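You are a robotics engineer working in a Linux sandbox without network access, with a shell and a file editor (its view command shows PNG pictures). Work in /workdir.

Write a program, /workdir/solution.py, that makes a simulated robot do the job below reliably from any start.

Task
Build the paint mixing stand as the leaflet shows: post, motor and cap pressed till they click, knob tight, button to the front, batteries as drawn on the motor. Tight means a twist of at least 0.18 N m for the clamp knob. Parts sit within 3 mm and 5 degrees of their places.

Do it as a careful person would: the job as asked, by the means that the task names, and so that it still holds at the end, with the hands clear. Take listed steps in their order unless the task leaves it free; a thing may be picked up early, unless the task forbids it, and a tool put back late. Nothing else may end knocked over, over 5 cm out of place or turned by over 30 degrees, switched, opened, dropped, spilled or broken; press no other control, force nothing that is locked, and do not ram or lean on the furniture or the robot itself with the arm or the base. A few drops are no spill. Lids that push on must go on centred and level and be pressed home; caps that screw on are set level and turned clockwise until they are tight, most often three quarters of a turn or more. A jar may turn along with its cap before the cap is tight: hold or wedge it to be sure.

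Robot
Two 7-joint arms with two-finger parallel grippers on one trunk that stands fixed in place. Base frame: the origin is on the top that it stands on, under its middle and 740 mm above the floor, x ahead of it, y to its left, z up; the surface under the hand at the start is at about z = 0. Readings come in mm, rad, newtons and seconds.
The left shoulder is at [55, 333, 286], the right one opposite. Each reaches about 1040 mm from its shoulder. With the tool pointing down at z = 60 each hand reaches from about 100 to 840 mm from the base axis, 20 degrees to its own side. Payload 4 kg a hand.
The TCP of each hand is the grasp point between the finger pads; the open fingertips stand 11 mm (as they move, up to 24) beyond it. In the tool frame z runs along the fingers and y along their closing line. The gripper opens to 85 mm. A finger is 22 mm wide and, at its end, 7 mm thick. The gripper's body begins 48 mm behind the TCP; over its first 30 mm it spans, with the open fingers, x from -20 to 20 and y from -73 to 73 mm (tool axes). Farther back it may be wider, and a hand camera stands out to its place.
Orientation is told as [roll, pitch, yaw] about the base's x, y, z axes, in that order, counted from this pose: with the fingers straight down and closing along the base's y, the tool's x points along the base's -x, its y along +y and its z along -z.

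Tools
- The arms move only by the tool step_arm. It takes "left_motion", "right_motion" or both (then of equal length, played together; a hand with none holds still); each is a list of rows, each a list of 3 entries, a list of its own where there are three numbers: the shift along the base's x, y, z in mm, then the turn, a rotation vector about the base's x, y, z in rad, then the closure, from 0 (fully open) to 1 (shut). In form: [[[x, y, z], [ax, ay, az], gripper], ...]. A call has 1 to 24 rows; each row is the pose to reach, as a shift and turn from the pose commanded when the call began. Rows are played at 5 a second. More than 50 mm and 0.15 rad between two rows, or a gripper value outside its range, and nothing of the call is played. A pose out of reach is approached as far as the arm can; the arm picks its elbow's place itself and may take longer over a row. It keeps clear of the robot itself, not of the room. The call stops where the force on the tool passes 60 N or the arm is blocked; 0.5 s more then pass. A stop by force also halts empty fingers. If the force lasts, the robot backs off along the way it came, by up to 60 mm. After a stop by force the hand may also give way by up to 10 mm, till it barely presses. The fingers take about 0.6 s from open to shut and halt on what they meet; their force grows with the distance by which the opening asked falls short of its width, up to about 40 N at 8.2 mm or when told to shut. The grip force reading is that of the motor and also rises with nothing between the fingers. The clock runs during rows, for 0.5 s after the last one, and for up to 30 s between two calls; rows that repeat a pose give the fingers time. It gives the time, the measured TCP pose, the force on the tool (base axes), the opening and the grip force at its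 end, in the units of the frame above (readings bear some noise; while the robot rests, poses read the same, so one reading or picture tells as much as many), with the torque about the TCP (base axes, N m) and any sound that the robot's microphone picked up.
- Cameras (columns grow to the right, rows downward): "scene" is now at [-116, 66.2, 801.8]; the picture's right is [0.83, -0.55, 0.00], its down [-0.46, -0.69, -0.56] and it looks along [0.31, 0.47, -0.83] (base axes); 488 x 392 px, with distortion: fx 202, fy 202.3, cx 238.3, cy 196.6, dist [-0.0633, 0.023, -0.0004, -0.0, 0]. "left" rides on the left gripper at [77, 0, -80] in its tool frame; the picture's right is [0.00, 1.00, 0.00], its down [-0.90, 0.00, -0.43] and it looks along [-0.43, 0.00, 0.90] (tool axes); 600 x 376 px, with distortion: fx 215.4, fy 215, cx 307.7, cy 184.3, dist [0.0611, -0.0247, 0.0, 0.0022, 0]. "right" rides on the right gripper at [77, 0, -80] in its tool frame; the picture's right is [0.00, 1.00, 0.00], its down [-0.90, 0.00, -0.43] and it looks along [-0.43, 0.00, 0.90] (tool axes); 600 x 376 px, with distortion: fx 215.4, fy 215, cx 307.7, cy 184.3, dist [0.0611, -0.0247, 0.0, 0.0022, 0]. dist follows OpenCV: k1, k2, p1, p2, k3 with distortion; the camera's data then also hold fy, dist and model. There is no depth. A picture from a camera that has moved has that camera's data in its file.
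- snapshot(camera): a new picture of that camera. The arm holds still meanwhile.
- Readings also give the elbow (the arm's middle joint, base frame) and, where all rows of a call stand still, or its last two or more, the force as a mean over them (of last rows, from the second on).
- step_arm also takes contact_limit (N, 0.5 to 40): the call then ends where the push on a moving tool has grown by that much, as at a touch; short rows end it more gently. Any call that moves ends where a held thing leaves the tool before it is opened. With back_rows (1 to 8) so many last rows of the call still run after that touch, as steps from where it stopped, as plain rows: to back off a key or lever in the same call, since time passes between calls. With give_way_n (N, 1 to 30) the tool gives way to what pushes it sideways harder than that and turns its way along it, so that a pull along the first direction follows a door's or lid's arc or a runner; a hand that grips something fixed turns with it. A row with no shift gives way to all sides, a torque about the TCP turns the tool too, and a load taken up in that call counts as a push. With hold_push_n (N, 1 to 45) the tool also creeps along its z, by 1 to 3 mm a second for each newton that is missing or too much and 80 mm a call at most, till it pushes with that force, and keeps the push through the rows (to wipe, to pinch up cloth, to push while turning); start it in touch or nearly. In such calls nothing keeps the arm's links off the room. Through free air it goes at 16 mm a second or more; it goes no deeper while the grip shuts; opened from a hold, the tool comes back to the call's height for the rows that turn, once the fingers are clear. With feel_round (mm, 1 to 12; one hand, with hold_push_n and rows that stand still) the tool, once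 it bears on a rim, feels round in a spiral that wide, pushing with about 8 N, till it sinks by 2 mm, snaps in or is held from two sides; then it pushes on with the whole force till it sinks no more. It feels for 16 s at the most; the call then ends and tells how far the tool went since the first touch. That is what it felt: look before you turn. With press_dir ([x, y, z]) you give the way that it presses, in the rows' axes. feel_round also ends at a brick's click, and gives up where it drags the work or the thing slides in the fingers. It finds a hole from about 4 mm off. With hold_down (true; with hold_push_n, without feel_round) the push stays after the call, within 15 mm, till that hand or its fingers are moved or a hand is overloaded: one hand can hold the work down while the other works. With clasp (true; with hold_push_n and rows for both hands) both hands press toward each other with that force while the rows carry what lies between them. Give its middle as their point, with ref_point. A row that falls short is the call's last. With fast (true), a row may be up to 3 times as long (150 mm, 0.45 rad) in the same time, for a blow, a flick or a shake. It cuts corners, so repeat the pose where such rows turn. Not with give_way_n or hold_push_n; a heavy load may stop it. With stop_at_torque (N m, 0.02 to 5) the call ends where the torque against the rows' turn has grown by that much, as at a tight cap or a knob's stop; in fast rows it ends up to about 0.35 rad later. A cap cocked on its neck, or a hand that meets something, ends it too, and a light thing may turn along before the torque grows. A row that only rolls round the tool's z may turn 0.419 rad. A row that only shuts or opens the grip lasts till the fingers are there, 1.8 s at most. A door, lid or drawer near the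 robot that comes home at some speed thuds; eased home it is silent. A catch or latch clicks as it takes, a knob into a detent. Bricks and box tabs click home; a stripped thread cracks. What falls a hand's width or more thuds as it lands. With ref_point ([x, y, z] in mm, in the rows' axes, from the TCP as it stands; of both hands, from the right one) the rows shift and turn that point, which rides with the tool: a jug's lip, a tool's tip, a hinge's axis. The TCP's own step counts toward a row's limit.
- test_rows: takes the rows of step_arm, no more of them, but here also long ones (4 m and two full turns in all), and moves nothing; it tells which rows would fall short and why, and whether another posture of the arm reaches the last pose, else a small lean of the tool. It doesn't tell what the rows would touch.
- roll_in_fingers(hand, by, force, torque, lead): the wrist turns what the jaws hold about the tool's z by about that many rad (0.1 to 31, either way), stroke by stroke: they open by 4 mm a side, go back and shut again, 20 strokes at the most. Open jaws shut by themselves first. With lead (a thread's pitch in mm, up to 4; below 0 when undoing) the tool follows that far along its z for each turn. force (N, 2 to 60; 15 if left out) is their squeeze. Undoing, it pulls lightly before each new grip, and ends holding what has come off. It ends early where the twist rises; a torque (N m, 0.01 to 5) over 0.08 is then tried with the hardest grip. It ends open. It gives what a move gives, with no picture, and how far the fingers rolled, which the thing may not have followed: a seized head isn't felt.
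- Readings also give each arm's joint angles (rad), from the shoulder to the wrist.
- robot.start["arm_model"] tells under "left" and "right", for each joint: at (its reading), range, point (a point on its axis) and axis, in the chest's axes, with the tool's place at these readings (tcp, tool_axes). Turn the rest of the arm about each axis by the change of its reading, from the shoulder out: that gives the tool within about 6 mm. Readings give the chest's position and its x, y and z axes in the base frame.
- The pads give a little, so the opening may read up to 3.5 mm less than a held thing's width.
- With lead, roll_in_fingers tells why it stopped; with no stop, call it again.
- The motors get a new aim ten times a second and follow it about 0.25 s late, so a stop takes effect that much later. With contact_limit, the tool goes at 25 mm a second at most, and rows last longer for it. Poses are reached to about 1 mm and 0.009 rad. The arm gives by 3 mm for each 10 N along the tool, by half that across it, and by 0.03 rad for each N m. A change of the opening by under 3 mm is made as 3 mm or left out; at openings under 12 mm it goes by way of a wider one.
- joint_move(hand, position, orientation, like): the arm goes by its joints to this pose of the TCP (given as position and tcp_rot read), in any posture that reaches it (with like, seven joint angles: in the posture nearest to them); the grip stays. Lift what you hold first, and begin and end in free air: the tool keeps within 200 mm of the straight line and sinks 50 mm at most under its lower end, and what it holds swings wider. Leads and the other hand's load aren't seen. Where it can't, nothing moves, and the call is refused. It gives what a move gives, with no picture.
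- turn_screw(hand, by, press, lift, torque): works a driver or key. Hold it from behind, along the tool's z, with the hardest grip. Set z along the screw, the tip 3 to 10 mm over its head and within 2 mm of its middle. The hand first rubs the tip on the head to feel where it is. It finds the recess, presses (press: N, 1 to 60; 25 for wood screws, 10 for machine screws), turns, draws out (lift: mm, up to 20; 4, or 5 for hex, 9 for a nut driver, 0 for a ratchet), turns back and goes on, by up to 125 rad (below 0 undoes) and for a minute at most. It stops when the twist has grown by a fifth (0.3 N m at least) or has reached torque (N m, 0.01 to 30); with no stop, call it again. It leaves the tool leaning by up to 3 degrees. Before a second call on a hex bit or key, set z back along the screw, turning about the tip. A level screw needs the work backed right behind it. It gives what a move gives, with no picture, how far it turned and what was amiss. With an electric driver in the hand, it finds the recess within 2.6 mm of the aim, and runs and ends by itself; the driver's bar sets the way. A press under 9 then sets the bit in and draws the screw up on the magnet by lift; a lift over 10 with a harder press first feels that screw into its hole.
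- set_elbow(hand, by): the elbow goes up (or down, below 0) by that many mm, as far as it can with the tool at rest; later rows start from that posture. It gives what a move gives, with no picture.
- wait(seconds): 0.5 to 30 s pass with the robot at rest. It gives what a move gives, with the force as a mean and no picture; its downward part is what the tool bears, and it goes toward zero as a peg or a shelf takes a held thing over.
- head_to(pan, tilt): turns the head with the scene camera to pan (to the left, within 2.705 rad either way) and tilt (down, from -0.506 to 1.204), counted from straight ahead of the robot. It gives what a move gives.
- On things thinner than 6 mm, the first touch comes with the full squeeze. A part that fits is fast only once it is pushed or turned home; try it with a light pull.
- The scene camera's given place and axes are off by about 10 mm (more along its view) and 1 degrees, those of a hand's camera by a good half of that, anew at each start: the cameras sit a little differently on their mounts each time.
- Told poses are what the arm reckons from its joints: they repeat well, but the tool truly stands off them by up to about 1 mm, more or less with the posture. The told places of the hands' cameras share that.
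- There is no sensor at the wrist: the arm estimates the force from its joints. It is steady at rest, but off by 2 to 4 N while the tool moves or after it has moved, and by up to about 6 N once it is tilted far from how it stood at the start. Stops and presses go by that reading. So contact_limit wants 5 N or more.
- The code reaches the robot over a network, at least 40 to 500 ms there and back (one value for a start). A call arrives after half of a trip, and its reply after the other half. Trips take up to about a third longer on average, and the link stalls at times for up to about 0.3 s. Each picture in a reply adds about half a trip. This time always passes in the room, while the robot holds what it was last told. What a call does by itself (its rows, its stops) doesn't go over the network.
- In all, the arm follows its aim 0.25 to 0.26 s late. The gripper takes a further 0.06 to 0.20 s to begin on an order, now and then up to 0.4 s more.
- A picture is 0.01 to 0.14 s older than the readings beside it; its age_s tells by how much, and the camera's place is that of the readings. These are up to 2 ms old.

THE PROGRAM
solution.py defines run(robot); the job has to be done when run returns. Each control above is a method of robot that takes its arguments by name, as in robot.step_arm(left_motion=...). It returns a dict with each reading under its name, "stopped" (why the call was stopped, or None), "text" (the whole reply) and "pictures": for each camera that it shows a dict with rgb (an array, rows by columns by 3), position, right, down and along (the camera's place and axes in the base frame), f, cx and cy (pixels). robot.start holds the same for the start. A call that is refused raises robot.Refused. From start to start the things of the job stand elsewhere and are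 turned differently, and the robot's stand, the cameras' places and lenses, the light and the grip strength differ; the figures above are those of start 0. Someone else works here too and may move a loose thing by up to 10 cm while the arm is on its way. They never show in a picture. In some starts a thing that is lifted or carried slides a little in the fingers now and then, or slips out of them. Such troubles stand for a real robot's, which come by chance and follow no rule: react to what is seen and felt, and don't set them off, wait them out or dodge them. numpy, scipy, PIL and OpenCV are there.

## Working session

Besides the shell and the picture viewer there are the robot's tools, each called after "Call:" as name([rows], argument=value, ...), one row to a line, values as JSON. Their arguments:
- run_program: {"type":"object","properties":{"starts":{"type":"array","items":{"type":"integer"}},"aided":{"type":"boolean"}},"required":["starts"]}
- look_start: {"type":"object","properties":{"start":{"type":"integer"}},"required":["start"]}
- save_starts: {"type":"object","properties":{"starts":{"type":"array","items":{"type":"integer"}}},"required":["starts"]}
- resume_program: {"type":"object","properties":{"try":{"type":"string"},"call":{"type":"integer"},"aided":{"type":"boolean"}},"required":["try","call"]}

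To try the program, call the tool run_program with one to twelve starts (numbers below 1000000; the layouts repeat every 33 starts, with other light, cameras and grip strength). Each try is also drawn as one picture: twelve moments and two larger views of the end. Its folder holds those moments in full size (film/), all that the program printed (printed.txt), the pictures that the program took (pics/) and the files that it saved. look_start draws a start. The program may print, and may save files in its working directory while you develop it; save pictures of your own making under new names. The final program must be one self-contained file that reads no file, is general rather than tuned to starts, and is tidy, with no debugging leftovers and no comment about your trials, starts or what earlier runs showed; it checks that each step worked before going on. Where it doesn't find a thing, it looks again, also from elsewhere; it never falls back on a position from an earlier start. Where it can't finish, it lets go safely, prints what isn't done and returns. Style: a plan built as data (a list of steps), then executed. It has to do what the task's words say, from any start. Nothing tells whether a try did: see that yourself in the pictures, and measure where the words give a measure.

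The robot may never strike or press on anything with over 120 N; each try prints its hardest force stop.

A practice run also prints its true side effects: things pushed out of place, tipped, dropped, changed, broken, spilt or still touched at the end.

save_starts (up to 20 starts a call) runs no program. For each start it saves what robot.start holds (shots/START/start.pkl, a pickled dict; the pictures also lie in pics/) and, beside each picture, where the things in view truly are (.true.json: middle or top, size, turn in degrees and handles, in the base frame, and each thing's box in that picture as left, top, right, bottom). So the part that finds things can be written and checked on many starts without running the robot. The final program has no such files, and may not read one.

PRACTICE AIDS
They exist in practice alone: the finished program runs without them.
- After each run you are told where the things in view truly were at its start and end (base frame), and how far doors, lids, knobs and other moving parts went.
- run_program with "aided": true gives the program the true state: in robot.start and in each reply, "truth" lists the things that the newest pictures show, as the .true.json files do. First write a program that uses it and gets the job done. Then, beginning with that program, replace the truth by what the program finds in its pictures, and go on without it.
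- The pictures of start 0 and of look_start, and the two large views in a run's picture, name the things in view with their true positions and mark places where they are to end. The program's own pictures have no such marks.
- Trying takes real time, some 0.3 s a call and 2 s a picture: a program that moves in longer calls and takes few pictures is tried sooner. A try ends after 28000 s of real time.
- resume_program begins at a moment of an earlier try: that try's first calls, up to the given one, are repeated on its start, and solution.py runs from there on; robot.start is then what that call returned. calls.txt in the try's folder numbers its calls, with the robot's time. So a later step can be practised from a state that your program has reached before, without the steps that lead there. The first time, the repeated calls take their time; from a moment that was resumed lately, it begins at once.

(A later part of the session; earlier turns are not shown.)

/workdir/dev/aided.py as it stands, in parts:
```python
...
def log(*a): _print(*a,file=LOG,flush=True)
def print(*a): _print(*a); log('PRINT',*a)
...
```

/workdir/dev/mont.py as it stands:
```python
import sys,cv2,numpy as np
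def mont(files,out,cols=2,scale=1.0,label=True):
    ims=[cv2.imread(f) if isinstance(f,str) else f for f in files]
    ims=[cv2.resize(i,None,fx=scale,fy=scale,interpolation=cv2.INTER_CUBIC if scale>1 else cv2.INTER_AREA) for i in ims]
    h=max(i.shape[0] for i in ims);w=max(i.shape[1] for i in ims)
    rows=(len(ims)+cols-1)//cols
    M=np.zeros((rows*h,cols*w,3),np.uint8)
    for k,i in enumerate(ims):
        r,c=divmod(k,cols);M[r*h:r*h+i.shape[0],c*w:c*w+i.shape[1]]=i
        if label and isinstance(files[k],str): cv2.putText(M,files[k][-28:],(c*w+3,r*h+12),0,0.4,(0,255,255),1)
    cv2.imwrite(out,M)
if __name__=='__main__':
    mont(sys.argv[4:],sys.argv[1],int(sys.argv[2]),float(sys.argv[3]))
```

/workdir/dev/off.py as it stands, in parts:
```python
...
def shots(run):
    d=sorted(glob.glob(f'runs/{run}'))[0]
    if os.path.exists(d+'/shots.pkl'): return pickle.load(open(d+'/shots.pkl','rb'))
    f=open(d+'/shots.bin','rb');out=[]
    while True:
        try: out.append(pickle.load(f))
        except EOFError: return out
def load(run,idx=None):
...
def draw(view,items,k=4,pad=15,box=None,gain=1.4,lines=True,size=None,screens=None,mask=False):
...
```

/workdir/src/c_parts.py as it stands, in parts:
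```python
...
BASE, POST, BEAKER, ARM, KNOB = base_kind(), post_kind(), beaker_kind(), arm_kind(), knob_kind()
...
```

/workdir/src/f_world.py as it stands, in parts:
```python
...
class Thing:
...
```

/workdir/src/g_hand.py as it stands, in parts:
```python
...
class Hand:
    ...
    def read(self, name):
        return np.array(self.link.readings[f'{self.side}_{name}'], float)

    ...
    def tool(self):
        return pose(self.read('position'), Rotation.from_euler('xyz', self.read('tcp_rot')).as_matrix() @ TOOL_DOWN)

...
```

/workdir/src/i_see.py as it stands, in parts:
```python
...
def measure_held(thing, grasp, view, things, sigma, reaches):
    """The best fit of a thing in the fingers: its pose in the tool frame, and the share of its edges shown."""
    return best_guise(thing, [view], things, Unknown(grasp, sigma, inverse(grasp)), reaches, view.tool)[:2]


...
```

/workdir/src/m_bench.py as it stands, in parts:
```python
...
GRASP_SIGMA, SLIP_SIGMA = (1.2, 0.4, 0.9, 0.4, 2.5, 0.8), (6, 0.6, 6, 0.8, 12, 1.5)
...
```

```bash
cd /workdir && stat -c '%y %n' runs/020_start*/ck_post.pkl runs/020_start*/film.png | cut -c12-19,36-; grep -B22 -A3 "^PRINT arm" runs/020_start3/log.txt | cut -c1-230; echo ------; grep -B12 -A1 "^PRINT knob" runs/020_start3/log.txt | cut -c1-230; echo -----; grep -B9 -A12 "^PRINT motor" runs/020_start4/log.txt | cut -c1-230
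```

```text
11:17:52 runs/020_start12/ck_post.pkl
11:17:57 runs/020_start15/ck_post.pkl
11:18:11 runs/020_start2/ck_post.pkl
11:17:50 runs/020_start3/ck_post.pkl
11:18:05 runs/020_start4/ck_post.pkl
11:17:31 runs/020_start9/ck_post.pkl
00:00:00 runs/020_start12/film.png
00:00:00 runs/020_start15/film.png
00:00:00 runs/020_start2/film.png
00:00:00 runs/020_start3/film.png
00:00:00 runs/020_start4/film.png
00:00:00 runs/020_start9/film.png
  [36] HELD arm [136.8  48.4  40. ] y73.2 l0.1 0.80 0.80 0.29 0.80 slid [-0.8  0.4  0.4] [-0.2 -0.2  0.2] TRUE [136.0, 48.0, 40.0] 73.0 0 30.0
#120 t303 step_ r 20  [206.   99.  245.5] [ -0.3  -4.6 171.9] F [-1.4  0.2 -2.2] w 42.1 50.0
#121 t307 step_ r 16  [294.3 127.1 195.8] [ -0.1 -14.7  90. ] F [ 1.7  0.6 -1. ] w 42.1 49.7
#122 t309 step_ r 3  [295.1 127.7 218.4] [ -0.1 -14.7  90. ] F [ 0.1  0.7 -2.8] w 42.1 50.1
#123 t310 step_ r 4  [254.9 127.6 216.9] [ -0.1 -14.7  90. ] F [ 1.2  1.2 -1.6] w 42.1 49.8
  [37] HELD arm [254.6 134.1 198.8] y-90.2 l0.1 0.77 0.77 0.28 0.78 slid [-0.8  0.3  0.1] [-0.1 -0.2  0.2] TRUE [254.0, 134.0, 199.0] -90.0 0 189.0
#125 t313 step_ r 6  [335.8 127.9 217.5] [ -0.1 -14.7  90. ] F [-0.7  0.2 -1.3] w 42.1 50.1
  [38] HELD arm [335.5 134.4 199.5] y-90.2 l0.1 0.76 0.76 0.29 0.76 slid [-0.8  0.3  0.1] [-0.1 -0.2  0.2] TRUE [335.0, 135.0, 199.0] -90.0 0 189.0
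  [38] STAND 2 0.69 base [1.4 1.1 0.1] l0.0/0 post [0.9 0.1 0. ] l0.4/0
#127 t316 step_ r 7  [296.4 127.7 188.9] [ -0.1 -14.7  90. ] F [ 1.2  1.9 -1.6] w 42.1 50.0
  [39] HELD arm [296.1 134.3 170.7] y-90.1 l0.2 0.85 0.85 0.30 0.84 slid [-0.9  0.4  0.3] [ 0.1 -0.2  0.1] TRUE [296.0, 135.0, 172.0] -90.0 0 161.0
  [39] STAND 3 0.68 base [1.2 1.1 0.1] l0.0/0 post [0.8 0.1 0. ] l0.3/0
#129 t318 step_ r 3  [296.2 128.2 185.2] [ -0.1 -14.7  90. ] F [ 1.1  1.6 -1.5] w 42.1 49.9
#130 t321 step_ r 10 {'contact_limit': 6} [296.3 128.3 168.3] [ -0.1 -14.7  90. ] F [-1.   0.2  0.7] w 42.1 49.3
#131 t322 step_ r 6 {'contact_limit': 6} [296.3 128.1 168. ] [ -0.1 -15.1  90.1] F [ 0.5 -0.6  0.5] w 42.1 49.7 stopped in row 3 (right 
  hold_on arm proud 11.6 off [0.4 0.1]
  enter arm proud 11.6 off [0.4 0.1]
#132 t325 step_ r 8 {'hold_push_n': 8} [296.1 127.7 167.3] [ -0.1 -15.8  90.1] F [-0.3 -3.8  6.6] w 42.1 50.0
  hold_on arm proud 11.0 off [0.2 0. ]
#133 t327 step_ r 8 {'hold_push_n': 15} [296.3 127.3 160.7] [ -0.1 -16.1  90.2] F [-2.4 -6.  10.7] w 42.1 49.4
  hold_on arm proud 4.5 off [ 0.4 -0.2]
#134 t330 step_ r 7  [295.6 128.4 200.7] [ -0.1 -15.1  90.1] F [ 0.3  0.5 -2.1] w 42.1 49.8
PRINT arm: the arm stays 4.5 mm over its seat
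#135 t335 step_ r 16  [206.  100.8 247.7] [ -0.3  -4.7 171.8] F [-0.1  1.  -2.6] w 42.1 50.1
#136 t340 step_ r 20  [138.6  54.4  57.7] [   0.   -14.6 -106.7] F [-0.6  0.4 -0.8] w 42.1 49.9
  [40] HELD arm [137.3  48.3  40.4] y73.2 l7.1 0.70 0.80 0.54 0.79 slid [ 1.7  0.4 -0.4] [-0.3 -7.5  0.2] TRUE [136.0, 49.0, 42.0] 73.0 7 23.0
------
#177 t414 step_ r 18  [178.1  27.6 383.2] [   0.2    0.2 -124.9] F [0.4 1.3 0.2] w 29.9 49.6
#178 t418 step_ r 18  [294.9 185.3 202.2] [-0.2  0.1 -0.3] F [-1.   0.9 -0.1] w 29.9 49.6
#179 t420 step_ r 3  [294.4 185.1 220.5] [-0.2  0.1 -0.4] F [ 0.4  1.1 -1.7] w 29.9 49.8
#180 t422 step_ r 4  [294.8 224.1 219.7] [-0.3  0.1 -0.4] F [-0.2  0.2 -0.5] w 29.9 49.7
  [52] HELD knob [295.2 224.3 198.4] y-0.3 l0.9 0.76 0.72 0.64 0.75 slid [-0.7  0.3  0.6] [-0.1  0.8 -0.1] TRUE [295.0, 224.0, 199.0] 144.0 0 190.0
#182 t424 step_ r 6  [294.9 144.4 220.8] [-0.1  0.1  0.1] F [ 0.3  1.8 -0.4] w 29.9 49.5
  [53] HELD knob [295.5 144.7 198.9] y0.3 l3.7 0.68 0.70 0.63 0.72 slid [0.8 0.3 1.2] [-0.1 -3.8 -0.2] TRUE [296.0, 145.0, 199.0] 145.0 0 190.0
  [53] STAND 2 0.72 base [2.9 1.1 0.2] l0.0/0 arm [ 0.3  0.4 -0.5] l3.2/3 post [1.4 0.  0.1] l0.9/0
#184 t428 step_ r 7  [296.3 184.8 192.4] [0.  3.9 0. ] F [-0.6  1.9  0.6] w 29.9 49.5
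  [54] HELD knob [296.3 185.1 168.8] y0.1 l0.5 0.51 0.54 0.49 0.57 slid [-0.   0.2  2.9] [-0.1 -4.4 -0.1] TRUE [296.0, 185.0, 172.0] 145.0 4 161.0
  [54] STAND 3 0.72 base [2.9 1.3 0.3] l0.0/0 arm [ 0.3  0.5 -0.4] l3.3/3 post [1.4 0.2 0.3] l0.8/0
#186 t430 step_ r 4  [296.3 184.7 213.1] [0.  3.9 0.1] F [-0.5  0.3 -1.3] w 29.9 50.2
PRINT knob: the knob has shifted in the fingers
#187 t436 step_ r 19  [204.7 339.   62.4] [ -0.3   4.2 -99.9] F [ 0.3  0.6 -0.3] w 29.9 49.9
-----
#236 t648 step_ r 17  [165.8 176.2 186.3] [ -14.9   -3.7 -118.5] F [ 0.3  0.4 -0.3] w 56.0 0.0
#237 t652 step_ r 17  [150.2 198.8 167.9] [ -0.1  -0.3 150.2] F [-2.2  1.   2.8] w 56.0 0.0
  [63] SEE motor [150.1 198.2  51. ] y-119.5 l0.0 0.86/75 0.86/75 TRUE [148.0, 198.0, 51.0] -120.0 0 0.0
#239 t655 step_ r 3 {'contact_limit': 9} [150.  198.3 122. ] [ -0.1  -0.3 150.3] F [-1.7  0.9  3.5] w 56.0 0.0
  [64] SEE motor [150.  198.3  51. ] y-119.4 l0.0 0.85/105 0.85/105 TRUE [148.0, 198.0, 51.0] -120.0 0 0.0
#241 t657 step_ r 3 {'contact_limit': 9} [149.5 198.4  92.5] [  0.2   0.1 150.8] F [-1.7  0.8  3.1] w 56.0 0.1
#242 t658 step_ r 2  [149.4 198.4  92.5] [  0.2   0.1 150.8] F [-1.8  0.5  2.9] w 42.0 36.6
#243 t659 step_ r 3  [149.5 198.8 122.9] [  0.1   0.1 150.8] F [-0.6 -0.1 -0.5] w 37.6 37.3
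  [65] HELD motor [151.8 196.9  80.6] y-119.7 l3.2 0.40 0.40 0.32 0.43 slid [0.7 0.1 0.9] [-0.4  3.1  0.5] 
PRINT motor: the motor is not held as it should be
#245 t661 step_ r 3  [150.  199.  123.3] [ -0.5  -2.9 150.9] F [-0.4  0.7  0.2] w 37.6 36.8
  [66] HELD motor [150.8 198.6  81.2] y-119.7 l0.2 0.40 0.39 0.30 0.39 slid [0.8 0.1 0.7] [-0.4  3.1  0.6] 
#247 t663 step_ r 3 {'contact_limit': 8} [149.8 199.  120.8] [ -0.5  -2.8 150.9] F [-1.5  0.   1.7] w 37.6 36.9 stopped in row 2 (right 
#248 t664 step_ r 2  [149.7 199.  120.7] [ -0.5  -2.8 150.9] F [-1.6  0.2  1.7] w 56.0 0.1
#249 t666 step_ r 5  [152.9 196.  196.5] [ -0.5  -2.8 150.9] F [ 0.1  1.7 -0.9] w 56.0 0.1
  [67] SEE motor [148.4 199.5  51. ] y-119.5 l0.0 0.83/63 0.83/63 TRUE [146.0, 199.0, 51.0] -119.0 0 0.0
PLAN motor  r0/0:3.2 0s
#251 t670 step_ r 13  [148.2 198.9 166.9] [  0.1  -0.3 150.8] F [-2.1  1.5  3.2] w 56.0 0.0
  [68] SEE motor [148.2 199.1  51. ] y-119.3 l0.0 0.86/74 0.86/74 TRUE [146.0, 199.0, 51.0] -119.0 0 0.0
#253 t672 step_ r 3 {'contact_limit': 9} [148.  198.6 121.7] [  0.1  -0.3 150.8] F [-2.  -0.5  2.2] w 56.0 0.0
  [69] SEE motor [147.9 198.9  51. ] y-119.5 l0.0 0.82/105 0.82/105 TRUE [146.0, 199.0, 51.0] -119.0 0 0.0
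#255 t674 step_ r 3 {'contact_limit': 9} [147.9 198.7  91.9] [  0.   -0.3 150.8] F [-1.9  1.9  3.5] w 56.0 0.0
```

```bash
cd /workdir && for k in post beaker arm knob whisk motor "left battery" "right battery" cap; do echo "== $k"; for d in runs/018_start* runs/020_start*; do echo -n "$(grep -h "hold_on $k proud\|enter $k proud" $d/log.txt | sed -E 's/ *hold_on .* proud ([-0-9.]+).*/\1/; s/ *enter .*/|/' | tr '\n' ' ') ;; "; done; echo; done; grep -h SITS runs/020*/log.txt | cut -c1-110 | sort -k3,3 | awk '{$1="";$2="";print}' | cut -d T -f1
```

```text
== post
1.9 | 1.7 1.7 0.6  ;; 30.4 30.5 30.5 30.4 30.3 30.3 30.4 30.4 30.2 30.2 30.3 30.2 30.3 30.4 30.3 30.2 28.6 19.1 | 1.6 0.5  ;; 1.2 | 0.9 -0.6  ;; 1.5 | 1.3 -0.1  ;; 30.5 30.3 30.2 30.3 30.2 30.3 30.2 30.3 30.1 30.1 1.8 | 1.7 1.6 0.4  ;; 3.0 | 1.5 1.4 0.0  ;; 30.6 30.6 30.5 30.5 30.6 30.6 30.7 30.7 30.8 30.8 30.3 30.3 30.7 30.7 30.7 30.8 30.6 30.5 2.1 | 1.8 1.7 0.6  ;; 30.0 30.0 30.0 30.0 30.0 29.9 30.0 30.1 30.0 29.9 30.1 30.2 30.2 30.3 30.0 29.9 29.9 29.9 30.0 17.6 | 1.2 0.2  ;; 1.3 | 1.2 0.7 -1.3  ;; 1.3 | 1.2 -0.8  ;; 30.2 30.2 30.1 30.2 30.2 30.2 30.1 30.1 30.1 30.2 24.9 | 1.6 1.4 -0.1  ;; 1.9 | 1.5 1.3 -0.2  ;; 
== beaker
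0.1 |  ;; -0.1 |  ;; -0.5 |  ;; -0.5 |  ;; -0.6 |  ;; -0.9 |  ;; -0.1 |  ;; -0.3 |  ;; -0.6 |  ;; -0.9 |  ;; -0.5 |  ;; -0.1 |  ;; 
== arm
-0.1 |  ;; 11.2 | -0.4  ;; 0.3 |  ;; 12.1 | 0.8  ;; -0.1 |  ;; 0.0 |  ;; 11.5 | 11.4 -0.6  ;; 1.3 | 1.2  ;; -0.4 |  ;; 11.6 | 11.0 4.5 11.4 | 11.2 -0.4  ;; 0.3 |  ;; -0.3 |  ;; 
== knob
11.1 6.5 | 6.5  ;; 6.1 | 6.1  ;; 5.4 | 5.4  ;; 5.2 | 5.2  ;; 6.0 | 5.9  ;; 6.5 | 6.4  ;; 6.4 | 6.4  ;; 6.0 | 6.0  ;; 6.1 | 6.1  ;; 5.3 | 5.3  ;; 5.7 | 5.7  ;; 5.4 | 5.4  ;; 
== whisk
0.8 |  ;; -0.1 |  ;; 1.3 | 1.3 1.1  ;; 0.0 |  ;; 1.4 | 1.3 1.2  ;; 3.5 | 3.4 3.4 0.2 |  ;;  ;; -0.9 |  ;; 1.8 | 1.6 1.5  ;; -0.9 |  ;; 1.1 |  ;; 1.3 | 1.2  ;; 
== motor
 ;; 0.3 | -0.0 -1.3  ;; 0.6 | 0.4 -0.7  ;; 0.4 | 0.1 0.0 -0.8  ;; 1.0 | 0.8 0.2 -0.6  ;;  ;;  ;; 0.5 | 0.3 -0.8  ;; 0.5 | 0.2 -0.7  ;; 0.9 | 0.7 -0.5  ;; -0.0 | -0.2 -0.4 -1.5  ;; 0.8 | 0.5 0.3 -0.8  ;; 
== left battery
 ;; 0.3 |  ;; 0.6 |  ;; 1.0 |  ;;  ;;  ;;  ;; 0.2 |  ;; 1.3 | 1.3 1.2 1.1  ;; 1.2 |  ;; 1.0 |  ;; 1.1 |  ;; 
== right battery
 ;; 1.2 |  ;; 0.6 |  ;; 0.7 |  ;;  ;;  ;;  ;; 33.4 33.4 34.1 34.0 34.0 33.8 34.3 34.2 34.1 34.0 34.2 34.1 33.9 33.8 33.9 33.9 34.3 34.1 34.0 34.0 34.2 34.1 34.4 34.4 34.0 33.9 34.1 34.2 34.1 34.0 34.0 33.9 33.8 33.9 34.1 34.0 34.2 34.1 34.2 34.1 34.1 34.0 34.0 34.3 34.0 22.6 | 2.4 2.3 1.7 -3.5  ;; 2.0 | 2.0 1.9 1.8 -3.1  ;; 0.4 |  ;; 33.3 33.1 33.4 33.2 33.2 33.1 33.3 33.2 33.3 33.2 33.4 33.3 33.2 32.9 33.3 33.2 33.3 33.1 33.4 33.2 1.8 | 1.8 1.7 1.6 -3.1  ;; -1.7 |  ;; 
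== cap
 ;; 9.9 2.8 | 1.2  ;; 2.9 | 2.4 1.4  ;; 10.7 3.4 | 2.5 1.3  ;;  ;;  ;;  ;; 10.3 3.4 | 2.8 1.6  ;; 11.2 4.0 | 3.3 2.0  ;; 10.6 3.9 | 2.8 2.6 0.9  ;; 8.3 -0.3 |  ;; 2.7 | 2.2 1.3  ;; 
  arm 0.86/139 [-0.2 0.3 0.9] [ 3.4 -0.3 0. ] 
  arm 0.88/116 [-0. 1.7 2.1] [ 3.4 -0. 0.1] 
  arm 0.84/133 [0.3 0.5 2.2] [ 3.7 -0.6 -0. ] 
  arm 0.86/117 [-0.1 0.5 1.9] [ 3.9 -0.5 0.2] 
  arm 0.76/125 [ 0.4 -0.1 0.2] [ 3.1 -0.1 -0.5] 
  arm 0.87/148 [ 0. -0.5 1.7] [ 2.5 0.6 -0.3] 
  battery 0.90/8 [-0.5 -0.5 0.1] [ 0. -0.1 0. ] 
  battery 0.93/4 [ 0.5 -0.4 0.3] [0.2 0.2 0. ] 
  battery 0.83/11 [ 0.4 -0.3 2.3] [0.3 0.3 0. ] 
  battery 0.79/12 [0.4 0.2 0.7] [-0.6 1. 0. ] 
  battery 0.87/5 [ 0.1 -0.3 0.2] [0.1 0. 0. ] 
  battery 0.83/11 [-0.4 -0. 2.4] [-0.2 0.1 0. ] 
  battery 0.86/12 [0.3 0.2 0.9] [-0.3 0.6 0. ] 
  battery 0.85/4 [ 0.4 -0. 0.2] [0. 0.1 0. ] 
  battery 0.88/8 [-0.1 -1. -1. ] [ 0.2 -0.1 -0. ] 
  battery 0.91/12 [-0.4 -0.1 1. ] [-0.2 -0.8 -0. ] 
  beaker 0.77/56 [ 0.9 -0.9 -0.6] [-0.7 0.2 0.3] 
  beaker 0.84/56 [ 0.7 -0.8 0.8] [-0.1 0.3 0.5] 
  beaker 0.87/61 [0.1 0.3 0.1] [0.9 0.1 0.1] 
  beaker 0.80/55 [0.1 1.2 0.4] [ 0.6 -0.4 -0. ] 
  beaker 0.85/55 [ 0.8 0.9 -1.1] [ 0.5 -0. 0. ] 
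  beaker 0.85/64 [ 0.2 0. -0.5] [-0.7 0.1 0.4] 
  cap 0.81/41 [ 0.5 -0.7 1.8] [-0.7 -0.4 -1.2] 
  cap 0.73/44 [0.3 0.1 1.1] [-1.4 0.6 0.9] 
  cap 0.70/39 [-0.3 -0.4 1.8] [-1.2 0.5 -0.4] 
  cap 0.69/41 [ 0. -0.7 1.4] [-0.5 0.4 -0.1] 
  cap 0.67/41 [-0.1 -0.1 1.2] [-0.6 1.1 0.1] 
  knob 0.69/32 [-0. 0.2 0.9] [0.8 0.2 1.5] 
  knob 0.67/34 [-0.2 -0.5 0.3] [-1. 0.1 -1.5] 
  knob 0.74/35 [0.1 0.3 0.4] [ 0.4 -0.5 -0.1] 
  knob 0.76/33 [-1. 0.2 1.1] [ 0.1 -1.8 -0.6] 
  knob 0.66/31 [ 0.8 -0.9 0.3] [ 0.6 -0. 1.2] 
  motor 0.91/80 [-0.1 -0.3 -0.7] [-0. -0.3 -0.4] 
  motor 0.91/79 [ 0.7 -0.2 0.2] [-0. -0.6 -0. ] 
  motor 0.92/86 [-0.3 -0.2 -1. ] [ 0.4 -0.1 0. ] 
  motor 0.94/80 [0.5 0.3 0.4] [ 0.2 -0.1 0.3] 
  motor 0.83/88 [-0. -0.1 0.7] [-0.3 -0.3 -0.2] 
  post 0.78/68 [0.9 0.4 0.3] [1. 0.1 0.6] 
  post 0.81/55 [ 0.4 0.1 -0.4] [ 0.1 -0.2 0. ] 
  post 0.82/54 [ 0.4 -0.1 -0.1] [-0. -0.3 -0. ] 
  post 0.84/68 [ 0.1 -1.1 -0.3] [-3.3 0. 0.6] 
  post 0.87/68 [ 0.1 0.4 -0.4] [-2.8 -0. -0. ] 
  post 0.85/75 [-0.1 -0.6 0.8] [-2.4 0.1 -0. ] 
  whisk 0.67/11 [0. 0.3 0.6] [-0.6 0.5 -0. ] 
  whisk 0.68/11 [0.3 0.5 0.9] [-1. 0.3 -0. ] 
  whisk 0.72/11 [-0.2 0.2 0.3] [-1.2 0.4 0. ] 
  whisk 0.84/33 [ 1.3 -0.6 3.1] [-0.3 0.1 -0. ] 
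  whisk 0.70/10 [0.7 0.5 0.6] [-1.1 0.4 0. ] 
```

```bash
cd /workdir && awk '/CHECKPOINT right battery/,/CHECKPOINT cap/' runs/020_start15/log.txt | grep -v "^#.*step_ . [0-9]*  " | cut -c1-190 | awk 'NR<22 || /STAND|HELD|SITS/ || NR>88' | head -70
```

```text
CHECKPOINT right battery 334 cpu 90
PLAN battery  l15/15:2.1 1s
#337 t858 joint r   [ 319.7 -599.8  390.7] [ 0.1  0.1 85. ] F [ 1.3  2.1 -0.9] w 85.3 0.1
  [83] SEE battery [350.5 -10.8  31. ] y-130.5 l180.0 0.83/12 0.86/12 TRUE [349.0, -13.0, 31.0] -85.0 180 6.0
#341 t868 step_ l 3 {'contact_limit': 9} [359.9  -0.4 101.6] [   0.   -15.2 -130.6] F [-0.2 -1.  -0.5] w 27.3 0.0
  [84] SEE battery [350.5 -10.9  31. ] y-130.5 l180.0 0.68/17 0.70/17 TRUE [349.0, -13.0, 31.0] -85.0 180 6.0
#343 t870 step_ l 3 {'contact_limit': 9} [354.3  -5.8  71.9] [   0.1  -14.9 -130.3] F [ 0.2 -0.9 -0.9] w 27.3 0.0
  [85] HELD battery [351.4 -10.8  61.5] y-130.2 l178.9 0.80 0.82 0.71 0.56 slid [-0.2  0.2  0. ] [-0.2  0.8  0.1] TRUE [349.0, -13.0, 60.0] -85.0 180 35.0
  [86] HELD battery [254.9 177.4 305.1] y89.7 l179.9 0.84 0.86 0.75 0.84 slid [-0.1  0.2 -0.1] [-0.1  0.5 -0. ] TRUE [255.0, 179.0, 303.0] 135.0 179 278.0
  [87] HELD battery [335.6 178.7 302.6] y89.7 l178.0 0.83 0.87 0.81 0.82 slid [0.3 0.2 2.7] [-0.1 -1.4  0. ] TRUE [335.0, 179.0, 303.0] 135.0 179 278.0
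  [87] STAND 2 0.83 base [1.7 1.5 0.1] l0.0/0 arm [ 0.9  0.1 -0. ] l0.3/0 motor [1.7 0.7 0.3] l0.1/0 post [1.2 0.9 0.1] l0.6/0
  [88] HELD battery [295.8 175.2 279.9] y90.1 l177.9 0.83 0.79 0.66 0.85 slid [ 0.   0.2 -0.3] [-0.   0.8 -0.1] TRUE [295.0, 177.0, 278.0] 135.0 179 253.0
  [88] STAND 3 0.84 base [1.9 1.4 0.2] l0.0/0 arm [0.9 0.2 0. ] l0.4/0 motor [1.7 0.7 0.2] l0.2/0 post [1.3 0.9 0.2] l0.6/0
#358 t891 step_ l 8 {'contact_limit': 6} [296.3 170.8 306.5] [  0.1 -15.9  90.1] F [ 1.7 -1.4  1.6] w 13.7 39.6 stopped in row 7 (left h
  hold_on right battery proud 33.4 off [ 0.5 -0.4]
#359 t893 step_ l 5 {'hold_push_n': 7} [296.2 170.9 306.5] [  0.  -15.9  90.1] F [ 2.  -2.1  6. ] w 13.7 40.2
  hold_on right battery proud 33.4 off [ 0.4 -0.3]
  [89] HELD battery [254.8 179.3 300.7] y90.2 l178.2 0.85 0.89 0.74 0.85 slid [0.3 0.2 2.6] [-0.1 -1.4  0. ] TRUE [254.0, 179.0, 301.0] 135.0 180 276.0
  [90] HELD battery [335.4 180.1 301.2] y90.3 l178.2 0.84 0.87 0.75 0.83 slid [0.2 0.2 2.6] [-0.1 -1.3  0. ] TRUE [335.0, 180.0, 302.0] 136.0 180 277.0
  [90] STAND 2 0.82 base [1.9 1.4 0.3] l0.0/0 arm [ 1.2  0.4 -0.2] l0.1/0 motor [1.8 1.  0.3] l0.2/0 post [1.4 1.  0.2] l0.4/0
  [91] HELD battery [295.6 174.8 278.6] y90.6 l178.2 0.84 0.79 0.77 0.86 slid [1.  0.2 0.1] [-0.1  0.4 -0. ] TRUE [295.0, 178.0, 276.0] 136.0 179 250.0
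  [91] STAND 3 0.82 base [1.8 1.3 0.3] l0.0/0 arm [ 1.   0.3 -0.1] l0.2/0 motor [ 1.8  0.8 -0. ] l0.1/0 post [1.2 0.9 0.2] l0.4/0
  [92] HELD battery [254.8 177.7 304.5] y89.7 l179.2 0.85 0.83 0.75 0.86 slid [0.7 0.5 0.1] [-0.5  0.9  0.3] TRUE [255.0, 181.0, 302.0] 135.0 179 277.0
  [93] HELD battery [335.6 178.2 304.6] y89.8 l179.3 0.84 0.82 0.85 0.85 slid [0.7 0.5 0.2] [-0.5  0.9  0.3] TRUE [335.0, 181.0, 302.0] 135.0 179 277.0
  [93] STAND 2 0.82 base [1.6 1.7 0.2] l0.0/0 arm [ 0.8  0.2 -0.1] l0.3/0 motor [1.7 0.8 0.4] l0.1/0 post [1.1 1.  0.2] l0.7/0
  [94] HELD battery [295.5 177.  276.9] y90.3 l179.4 0.81 0.79 0.65 0.82 slid [ 0.7  0.4 -0. ] [-0.4  1.4  0.2] TRUE [295.0, 180.0, 274.0] 136.0 179 249.0
  [94] STAND 3 0.82 base [1.4 1.6 0.2] l0.0/0 arm [ 0.7  0.2 -0.1] l0.2/0 motor [1.6 0.7 0.2] l0.1/0 post [0.9 1.  0.2] l0.6/0
  hold_on right battery proud 33.8 off [-0.5 -0.7]
#423 t973 step_ l 5 {'hold_push_n': 7} [295.3 170.4 307.3] [ -0.5 -16.6  90.5] F [ 2.  -3.   6.4] w 13.7 40.0
  hold_on right battery proud 33.9 off [-0.7 -1.2]
#425 t975 step_ l 5 {'contact_limit': 6} [296.6 172.  307.5] [ -0.2 -16.3  90.2] F [ 1.5 -3.1 -1.8] w 13.7 39.8 stopped in row 3 (left h
  hold_on right battery proud 34.1 off [0.5 0.3]
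#426 t977 step_ l 5 {'hold_push_n': 7} [296.5 171.7 307.4] [ -0.4 -16.3  90.2] F [ 1.4 -3.4  8.1] w 13.7 39.2
  hold_on right battery proud 34.0 off [ 0.5 -0. ]
#428 t979 step_ l 5 {'contact_limit': 6} [295.2 173.  307.6] [ -0.4 -16.2  90.7] F [ 3.1 -4.2 -0.3] w 13.7 39.8 stopped in row 4 (left h
  hold_on right battery proud 34.2 off [-0.9  1.2]
#429 t981 step_ l 5 {'hold_push_n': 7} [295.1 172.7 307.5] [ -0.6 -16.2  90.7] F [ 2.7 -4.5  6. ] w 13.7 39.3
  hold_on right battery proud 34.1 off [-0.9  0.9]
#431 t983 step_ l 5 {'contact_limit': 6} [297.3 172.4 307.6] [ -0.4 -16.7  90.2] F [ 1.1 -1.4 -0.8] w 13.7 39.7 stopped in row 4 (left h
  hold_on right battery proud 34.2 off [1.3 0.8]
#432 t985 step_ l 5 {'hold_push_n': 7} [297.1 172.4 307.5] [ -0.6 -16.7  90.2] F [ 1.  -1.6  5.5] w 13.7 39.7
  hold_on right battery proud 34.1 off [1.2 0.8]
#434 t987 step_ l 5 {'contact_limit': 6} [295.9 173.  307.5] [ -0.4 -16.3  90.6] F [ 0.5 -1.1 -0.3] w 13.7 40.0 stopped in row 3 (left h
  hold_on right battery proud 34.1 off [-0.2  1.3]
#435 t988 step_ l 5 {'hold_push_n': 7} [295.7 173.  307.4] [ -0.6 -16.3  90.6] F [ 0.5 -1.6  5.9] w 13.7 39.3
  hold_on right battery proud 34.0 off [-0.3  1.3]
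#437 t991 step_ l 5 {'contact_limit': 6} [296.4 172.8 307.4] [ -0.4 -16.3  90.6] F [ 2.  -1.5 -0.2] w 13.7 39.6 stopped in row 4 (left h
  hold_on right battery proud 34.0 off [0.3 1.1]
#438 t992 step_ l 5 {'hold_push_n': 7} [296.6 173.1 307.7] [ -0.4 -16.2  90.6] F [-0.3 -3.1  5.2] w 13.7 39.5
  hold_on right battery proud 34.3 off [0.5 1.3]
#440 t995 step_ l 5 {'contact_limit': 6} [294.8 170.8 307.4] [ -0.5 -16.3  90.2] F [ 2.3 -1.1 -0.6] w 13.7 39.6 stopped in row 3 (left h
  hold_on right battery proud 34.0 off [-1.2 -0.9]
#441 t996 step_ l 5 {'hold_push_n': 7} [295.4 171.1 296. ] [ -0.5 -16.2  90.2] F [ 0.8 -2.9 -0.7] w 13.7 39.8
  hold_on right battery proud 22.6 off [-0.6 -0.7]
  enter right battery proud 22.6 off [-0.6 -0.7]
#442 t998 step_ l 8 {'hold_push_n': 8} [295.4 170.6 275.8] [ -0.6 -16.2  90.1] F [ 2.3 -4.4  5.7] w 13.7 39.6
  hold_on right battery proud 2.4 off [-0.6 -1.2]
#443 t1000 step_ l 8 {'hold_push_n': 15} [295.6 170.2 275.7] [ -0.6 -16.4  90.1] F [ 1.3 -3.3 13.4] w 13.7 40.0
  hold_on right battery proud 2.3 off [-0.4 -1.5]
#444 t1003 step_ l 8 {'hold_push_n': 25} [295.8 169.7 275.1] [ -1.  -16.5  90.3] F [ 0.9 -3.7 26.1] w 13.7 40.0
  hold_on right battery proud 1.7 off [-0. -2.]
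#445 t1005 step_ l 8 {'hold_push_n': 35} [295.7 169.6 269.9] [ -0.8 -16.5  90.2] F [-1.2 -1.6 33.9] w 13.7 39.8
  hold_on right battery proud -3.5 off [-0.2 -2.1]
  [95] SITS battery 0.88/8 [-0.1 -1.  -1. ] [ 0.2 -0.1 -0. ] TRUE [295.0, 177.0, 232.0] 135.0 180 207.0
CHECKPOINT cap 448 cpu 95
```

```bash
cd /workdir && for d in 018_start19 018_start4 020_start12 020_start15 020_start4; do echo == $d; awk '/CHECKPOINT post/,/CHECKPOINT beaker/' runs/$d/log.txt | grep "PLAN\|HELD\|STAND\|enter\|SITS" | tail -7 | cut -c1-200; done; cat dev/sh.py
```

```text
== 018_start19
  [26] HELD post [254.9 184.2 151.2] y89.5 l0.8 0.77 0.68 slid [-0.6  0.4  0.3] [-0.  -0.4 -0.1] TRUE [255.0, 183.0, 150.0] -91.0 1 82.0
  [27] HELD post [334.8 183.1 150.8] y89.8 l0.3 0.74 0.64 slid [-0.4  0.4  0.2] [-0.1 -0.7 -0.1] TRUE [335.0, 183.0, 150.0] -91.0 1 82.0
  [27] STAND 2 0.85 base [-0.2  0.2 -0.1] l0.0/0
  [28] HELD post [294.5 185.1 122.8] y90.2 l0.5 0.74 0.65 slid [-0.6  0.4  0.5] [-0.1 -1.  -0.1] TRUE [295.0, 184.0, 122.0] -90.0 0 54.0
  [28] STAND 3 0.85 base [-0.3  0.4 -0.1] l0.0/0
  enter post proud 19.1 off [0.  2.1]
  [29] SITS post 0.81/69 [-0.4 -0.9 -0.4] [-3.6  0.  -0.3] TRUE [295.0, 185.0, 86.0] -90.0 0 18.0
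== 018_start4
  [26] HELD post [254.4 284.8 151.1] y89.7 l0.2 0.72 0.63 slid [-0.6  0.2  0.2] [-0.  -0.4  0. ] TRUE [255.0, 284.0, 150.0] -90.0 0 83.0
  [27] HELD post [335.2 285.6 150.7] y89.8 l0.2 0.73 0.63 slid [-0.7  0.2  0.2] [-0.  -0.3  0. ] TRUE [336.0, 284.0, 150.0] -90.0 0 82.0
  [27] STAND 2 0.85 base [-0.4 -0.  -0.1] l0.0/0
  [28] HELD post [295.2 285.4 122.6] y89.9 l0.4 0.78 0.66 slid [-0.9  0.2  0.4] [-0.1 -0.6  0. ] TRUE [296.0, 283.0, 122.0] -90.0 0 54.0
  [28] STAND 3 0.86 base [-0.3  0.1 -0.1] l0.0/0
  enter post proud 1.8 off [-0.1  1.4]
  [29] SITS post 0.86/70 [ 0.1 -0.1  0.1] [-0.3  0.   0.5] TRUE [295.0, 285.0, 86.0] -90.0 0 18.0
== 020_start12
  [31] HELD post [203.8 233.9 151.7] y89.8 l0.8 0.79 0.64 0.60 0.60 slid [-0.2  0.6  0. ] [-0.1  0.2 -0.1] TRUE [206.0, 233.0, 151.0] -90.0 1 83.0
  [32] HELD post [284.3 233.5 150.6] y89.9 l0.2 0.74 0.58 0.52 0.61 slid [0.2 0.6 0.1] [-0.2 -0.4 -0.2] TRUE [285.0, 233.0, 150.0] -90.0 1 82.0
  [32] STAND 2 0.84 base [-1.6  0.2 -0.1] l0.0/0
  [33] HELD post [243.1 234.6 123.2] y89.9 l0.4 0.76 0.57 0.58 0.62 slid [-0.1  0.6  0.3] [-0.1 -0.6 -0.2] TRUE [244.0, 234.0, 122.0] -90.0 1 54.0
  [33] STAND 3 0.83 base [-1.5  0.3 -0.1] l0.0/0
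  enter post proud 2.1 off [0.2 2.1]
  [34] SITS post 0.85/75 [-0.1 -0.6  0.8] [-2.4  0.1 -0. ] TRUE [245.0, 235.0, 86.0] -90.0 0 18.0
== 020_start15
  [26] HELD post [255.4 283.7 150.1] y89.7 l0.1 0.79 0.65 0.57 0.53 slid [0.5 0.5 0.2] [-0.1 -0.8 -0.2] TRUE [255.0, 284.0, 150.0] -90.0 1 82.0
  [27] HELD post [335.8 283.1 150.1] y89.5 l0.3 0.79 0.58 0.58 0.53 slid [0.3 0.5 0.2] [-0.2 -0.6 -0.3] TRUE [336.0, 283.0, 150.0] -91.0 1 82.0
  [27] STAND 2 0.84 base [ 0.2 -0.  -0. ] l0.0/0
  [28] HELD post [295.1 284.8 123.3] y89.8 l0.6 0.82 0.60 0.57 0.60 slid [-0.4  0.5  0.8] [-0.1 -0.9 -0.2] TRUE [295.0, 284.0, 123.0] -90.0 1 55.0
  [28] STAND 3 0.84 base [ 0.1  0.  -0.1] l0.0/0
  enter post proud 17.6 off [-0.6  2.5]
  [29] SITS post 0.87/68 [ 0.1  0.4 -0.4] [-2.8 -0.  -0. ] TRUE [295.0, 285.0, 86.0] -90.0 0 18.0
== 020_start4
  [26] HELD post [255.1 284.7 150.6] y89.9 l0.3 0.74 0.58 0.52 0.66 slid [-0.7  0.2 -0.1] [-0.1 -1.   0.2] TRUE [255.0, 284.0, 150.0] -90.0 1 82.0
  [27] HELD post [334.9 284.8 151.5] y90.1 l0.2 0.77 0.59 0.54 0.63 slid [-0.7  0.2 -0.1] [-0.1 -1.   0.1] TRUE [336.0, 284.0, 151.0] -90.0 1 83.0
  [27] STAND 2 0.86 base [-0.5 -0.1  0. ] l0.0/0
  [28] HELD post [294.4 285.1 123.2] y89.9 l0.5 0.75 0.60 0.61 0.65 slid [-0.8  0.2  0.1] [-0.1 -1.6  0.2] TRUE [295.0, 284.0, 123.0] -90.0 1 55.0
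  [28] STAND 3 0.87 base [-0.4 -0.1 -0. ] l0.0/0
  enter post proud 24.9 off [-0.1  2.8]
  [29] SITS post 0.84/68 [ 0.1 -1.1 -0.3] [-3.3  0.   0.6] TRUE [295.0, 285.0, 86.0] -90.0 0 18.0
# sh.py run idx,idx cols scale [kinds to draw|-] [crop x0,y0,x1,y1]
exec(open('dev/off.py').read())
idx=eval('['+sys.argv[2]+']');ims=[]
for v in load(sys.argv[1],idx):
    names=sys.argv[5].split(',') if len(sys.argv)>5 else []
    L=v.d['load']
    items=[(t.kind.shape,t.pose) for t in v.things if (t.kind.name in names or 'all' in names) and not (L and L[0]==t.kind.name and not t.fitted)]
    if L and (L[0] in names or 'all' in names): items.append((KINDS[L[0]].shape,v.tool@L[1]))
    box=list(map(int,sys.argv[6].split(','))) if len(sys.argv)>6 else [0,0,600,376]
    ims.append(draw(v,items,k=float(sys.argv[4]),box=box,gain=1.2))
mont(ims,'dev/m.png',int(sys.argv[3]))
```

```bash
cd /workdir && cat > dev/r2.py <<'E'
import re,glob,sys,numpy as np
from scipy.spatial.transform import Rotation as R
np.set_printoptions(suppress=True,precision=1,linewidth=200)
nums=lambda s:np.array([float(x) for x in re.findall(r'-?\d+\.?\d*',s)])
for name in sys.argv[2].split(','):
  print('==',name)
  for d in sorted(sum([glob.glob(f'runs/{r}_start*') for r in sys.argv[1].split(',')],[])):
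    L=open(d+'/log.txt').read().split('\n');held=None;n=0;last=None
    for i,l in enumerate(L):
        if 'HELD' in l: held=l;n=0 if 'HELD '+name.split()[-1] not in l else n
        if l.startswith('#') and 'step_' in l: last=l
        if f'hold_on {name} proud' in l: n+=1
        if f'enter {name} proud' in l:
            b=re.findall(r'\[([^\]]*)\]',last);rot=nums(b[1]);F=nums(b[2]);off=nums(l.split('off')[1]);s=nums(held.split('slid')[1].split('TRUE')[0])
            c,sn=np.cos(np.radians(rot[2])),np.sin(np.radians(rot[2]));M=np.array([[c,sn],[-sn,c]])
            print(d[5:].ljust(12),last.split()[3],'yaw%5.0f pitch%4.0f'%(rot[2],rot[1]),'n',n,'proud',l.split('proud')[1].split()[0],'off(away from cam,side)',M@off,'F',M@F[:2],'slid',s[:3],s[3:]);n=0
E
python dev/r2.py 018,019,020 "post,arm,whisk,left battery,right battery"
```

```text
== post
018_start12  r yaw   90 pitch -57 n 1 proud 1.9 off(away from cam,side) [ 1.4 -0. ] F [2.1 1.5] slid [-0.1  0.7  0.6] [-0.  -0.6  0. ]
018_start19  l yaw   90 pitch -56 n 18 proud 19.1 off(away from cam,side) [2.1 0. ] F [2.5 3. ] slid [-0.6  0.4  0.5] [-0.1 -1.  -0.1]
018_start22  l yaw   90 pitch   0 n 1 proud 1.2 off(away from cam,side) [ 0.1 -0.7] F [-0.4  0.7] slid [ 0.3  0.3 -0.2] [ 0.1 -0.3 -0.1]
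018_start28  l yaw -180 pitch   0 n 1 proud 1.5 off(away from cam,side) [0.1 0.3] F [-0.4  0. ] slid [-0.4  0.5  0.2] [ 0.  -0.2 -0.1]
018_start4   l yaw   90 pitch -57 n 11 proud 1.8 off(away from cam,side) [1.4 0.1] F [1.6 1.4] slid [-0.9  0.2  0.4] [-0.1 -0.6  0. ]
018_start9   l yaw   89 pitch -59 n 1 proud 3.0 off(away from cam,side) [-0.1 -0.2] F [-0.9  1.1] slid [-2.6  0.3  0.7] [-0.1  2.1 -0.1]
020_start12  r yaw   90 pitch -57 n 19 proud 2.1 off(away from cam,side) [ 2.1 -0.2] F [-0.1 -1.5] slid [-0.1  0.6  0.3] [-0.1 -0.6 -0.2]
020_start15  l yaw   89 pitch -57 n 20 proud 17.6 off(away from cam,side) [2.5 0.6] F [ 2.6 -2.4] slid [-0.4  0.5  0.8] [-0.1 -0.9 -0.2]
020_start2   l yaw -180 pitch   0 n 1 proud 1.3 off(away from cam,side) [ 0.1 -0. ] F [0.7 1.5] slid [-0.   0.3  0.6] [ 0.1 -0.5  0.1]
020_start3   l yaw  180 pitch   0 n 1 proud 1.3 off(away from cam,side) [ 0.  -0.2] F [0.1 0.5] slid [-0.4  0.5  0.5] [ 0.2 -0.  -0.3]
020_start4   l yaw   90 pitch -56 n 11 proud 24.9 off(away from cam,side) [2.8 0.1] F [2.5 0.2] slid [-0.8  0.2  0.1] [-0.1 -1.6  0.2]
020_start9   l yaw   89 pitch -59 n 1 proud 1.9 off(away from cam,side) [ 0.4 -0.1] F [-0.8  1.5] slid [-0.7  0.3  2.2] [-0.   1.7 -0.1]
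== arm
018_start12  r yaw   90 pitch  -0 n 1 proud -0.1 off(away from cam,side) [0.4 0.1] F [-1.2  0.9] slid [-0.   0.7  0.3] [ 0.4 -0.1  0.3]
018_start19  r yaw  -90 pitch  16 n 1 proud 11.2 off(away from cam,side) [-0.1  0.4] F [ 0.2 -0.1] slid [ 0.2  0.2 -0.2] [-0.2 -0.6 -0. ]
018_start22  r yaw  -90 pitch  15 n 1 proud 0.3 off(away from cam,side) [-0.4  0.3] F [-0.2 -0.1] slid [ 0.1  0.5 -0.4] [-0.2  0.3  0. ]
018_start28  l yaw   90 pitch -15 n 1 proud 12.1 off(away from cam,side) [-1.1 -0.1] F [-3.5  0.2] slid [0.6 0.4 3.5] [ 0.1  0.2 -0.1]
018_start4   r yaw  -90 pitch   0 n 1 proud -0.1 off(away from cam,side) [-0.2  0.3] F [ 2.1 -1.8] slid [0.2 0.4 1.2] [-0.1  0.2 -0.2]
018_start9   r yaw  -90 pitch  16 n 1 proud 0.0 off(away from cam,side) [-0.5 -0.4] F [ 2.8 -0.6] slid [0.6 0.2 5.8] [-0.3 -1.  -0.5]
020_start12  r yaw   90 pitch  -0 n 1 proud 11.5 off(away from cam,side) [-0.1 -0.1] F [ 0.4 -0.7] slid [-0.1  0.6 -0.2] [ 0.5 -0.   0.1]
020_start15  r yaw  -90 pitch   0 n 1 proud 1.3 off(away from cam,side) [-0.7  0.4] F [-1.   2.3] slid [ 0.6 -0.   3.6] [-0.2  0.5 -0.2]
020_start2   r yaw  -90 pitch -15 n 1 proud -0.4 off(away from cam,side) [-0.7  0.1] F [-3.  -1.5] slid [0.  0.5 1.1] [-0.1 -0.1 -0. ]
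020_start3   r yaw   90 pitch -15 n 1 proud 11.6 off(away from cam,side) [ 0.1 -0.4] F [-0.6 -0.5] slid [-0.9  0.4  0.3] [ 0.1 -0.2  0.1]
020_start3   r yaw   90 pitch -15 n 3 proud 11.4 off(away from cam,side) [-0.1  0.4] F [-0.4  0.8] slid [-0.3  0.4  1.2] [ 0.1 -0.2  0. ]
020_start4   r yaw  -90 pitch   0 n 1 proud 0.3 off(away from cam,side) [-0.3  0.1] F [ 2.  -1.2] slid [0.2 0.2 0.3] [-0.2  0.3  0.1]
020_start9   r yaw  -90 pitch  16 n 1 proud -0.3 off(away from cam,side) [-0.2 -0.4] F [ 2.7 -1.6] slid [0.4 0.3 0.7] [-0.1 -0.1  0. ]
== whisk
018_start12  r yaw -106 pitch  11 n 1 proud 0.8 off(away from cam,side) [-0.9  0.7] F [0.8 0.8] slid [-0.4  0.3 -0.2] [0.  1.2 0.1]
018_start19  r yaw -106 pitch  12 n 1 proud -0.1 off(away from cam,side) [-0.8 -0.3] F [2.5 0.5] slid [ 0.   0.2 -0.4] [-0.2  0.5 -0.1]
018_start22  r yaw  119 pitch -12 n 1 proud 1.3 off(away from cam,side) [0.3 0.7] F [-0.7  1.2] slid [ 0.3  0.4 -0.7] [-0.2  0.1  0.1]
018_start28  r yaw -105 pitch  11 n 1 proud 0.0 off(away from cam,side) [1.  0.3] F [-0.4  0.5] slid [-0.5  0.  -0.4] [0.  0.8 0.1]
018_start4   r yaw  -90 pitch  12 n 1 proud 1.4 off(away from cam,side) [-1.2 -0.2] F [-0.3 -2.3] slid [-0.5  0.   0.3] [-0.2  0.3 -0.1]
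018_start9   r yaw -106 pitch  11 n 1 proud 3.5 off(away from cam,side) [-0.6  0. ] F [ 1.7 -0.6] slid [-1.3  0.3 -0.6] [0.1 0.9 0.2]
018_start9   r yaw  -16 pitch -13 n 3 proud 0.2 off(away from cam,side) [-0.   0.7] F [-0.3 -3.7] slid [-0.2  0.2 -0.5] [ 0.1  0.8 -0.1]
020_start15  r yaw  -90 pitch  12 n 1 proud -0.9 off(away from cam,side) [-1.2 -0. ] F [-1.3  2.8] slid [-0.2 -0.  -0.3] [0.  0.3 0. ]
020_start2   r yaw -105 pitch  12 n 1 proud 1.8 off(away from cam,side) [-0.2 -0.4] F [-1.1 -0.4] slid [ 0.2  0.3 -0.3] [0.1 0.6 0.2]
020_start3   r yaw  -90 pitch  12 n 1 proud -0.9 off(away from cam,side) [-1.1  1.3] F [-1.4  0.8] slid [-0.1 -0.1 -0.1] [-0.1  0.8 -0.1]
020_start4   r yaw  -90 pitch  12 n 1 proud 1.1 off(away from cam,side) [-1.7  0.4] F [-0.5 -1.9] slid [-0.2 -0.   0.1] [-0.   0.5 -0. ]
020_start9   r yaw  104 pitch -12 n 1 proud 1.3 off(away from cam,side) [-0.1 -0.6] F [-1.3  0.1] slid [ 0.6  0.2 -1.1] [-0.4  0.2  0.2]
== left battery
018_start19  l yaw -136 pitch -15 n 1 proud 0.3 off(away from cam,side) [0.4 0.1] F [ 0.4 -2.1] slid [-0.2  0.1 -0.4] [-0.2  0.3  0.2]
018_start22  l yaw -135 pitch -16 n 1 proud 0.6 off(away from cam,side) [-0.3  0.3] F [-0.2  0.4] slid [-1.   0.  -0.4] [-0.   1.2  0. ]
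018_start28  l yaw -135 pitch -16 n 1 proud 1.0 off(away from cam,side) [-0.4 -0.3] F [0.5 0.4] slid [-0.2  0.5 -0.4] [-0.4  0.7  0.2]
020_start15  r yaw -150 pitch  14 n 1 proud 0.2 off(away from cam,side) [ 0.3 -0.5] F [-3.1 -1.5] slid [-0.3  0.1 -0.3] [-0.1  0.8 -0. ]
020_start2   l yaw  134 pitch  14 n 1 proud 1.3 off(away from cam,side) [-0.2 -0.4] F [ 0.6 -1.3] slid [-0.7  0.1 -0.8] [-0.   0.3  0. ]
020_start3   r yaw  -46 pitch -16 n 1 proud 1.2 off(away from cam,side) [-0.3 -0.4] F [-0.8 -0.6] slid [-0.4 -0.1 -0.2] [ 0.2  1.  -0.1]
020_start4   l yaw -136 pitch -16 n 1 proud 1.0 off(away from cam,side) [-0.3  0.3] F [-0.6 -0.1] slid [-0.5  0.2 -0.2] [-0.2  0.9  0.1]
020_start9   l yaw -136 pitch -16 n 1 proud 1.1 off(away from cam,side) [-0.2  0.1] F [ 1.  -1.5] slid [-0.8  0.1 -0.3] [ 0.1  1.2 -0.2]
== right battery
018_start19  r yaw  -91 pitch  14 n 1 proud 1.2 off(away from cam,side) [-0.3  0.3] F [ 1.4 -0.8] slid [ 0.3  0.1 -0. ] [-0.2  0.9 -0.2]
018_start22  r yaw  -90 pitch  14 n 1 proud 0.6 off(away from cam,side) [-0.3  0.1] F [ 0.4 -1.7] slid [ 0.3 -0.1 -0.1] [0.1 1.6 0.1]
018_start28  r yaw  -90 pitch  16 n 1 proud 0.7 off(away from cam,side) [-0.1 -0. ] F [ 0.4 -0.5] slid [-0.2  0.3  0. ] [-0.3 -0.4 -0.2]
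020_start15  l yaw   90 pitch -16 n 46 proud 22.6 off(away from cam,side) [-0.7  0.6] F [-2.9 -0.8] slid [ 0.7  0.4 -0. ] [-0.4  1.4  0.2]
020_start2   r yaw  -91 pitch  14 n 1 proud 2.0 off(away from cam,side) [-0.5 -0. ] F [-0.9  0.1] slid [ 1.  -0.   0.3] [-0.1  0.9 -0.2]
020_start3   r yaw  -91 pitch  13 n 1 proud 0.4 off(away from cam,side) [ 0.  -0.2] F [-0.2 -0.4] slid [-0.1  0.2 -0.1] [-0.1  1.9 -0. ]
020_start4   l yaw   90 pitch -16 n 21 proud 1.8 off(away from cam,side) [-1.6  0.4] F [-0.5  0.5] slid [0.8 0.1 0.1] [-0.1  0.4  0.1]
020_start9   r yaw  -91 pitch  13 n 1 proud -1.7 off(away from cam,side) [-0.4  0.2] F [ 2.1 -1.4] slid [-1.9  0.3  5.5] [-0.3  1.6 -0.2]
```

```bash
cd /workdir && cat > dev/r3.py <<'E'
exec(open('dev/off.py').read())
ims=[]
for run,i in [('020_start4',25),('020_start4',28),('020_start15',28),('020_start9',None)]:
    S=shots(run)
    if i is None: i=[k for k,s in enumerate(S) if s['load'] and s['load'][0]=='post'][-1]
    v=load(run,[i])[0];L=v.d['load']
    g,s=measure_held(Thing(POST,v.tool@L[2]),L[2],v,[],GRASP_SIGMA,(5,3,2,2))
    for lines in(False,True): ims.append(draw(v,[(POST.shape,v.tool@g)],size=480,lines=lines,gain=1.5))
mont(ims,'dev/m.png',4)
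E
python dev/r3.py
```

```text
(no output)
```

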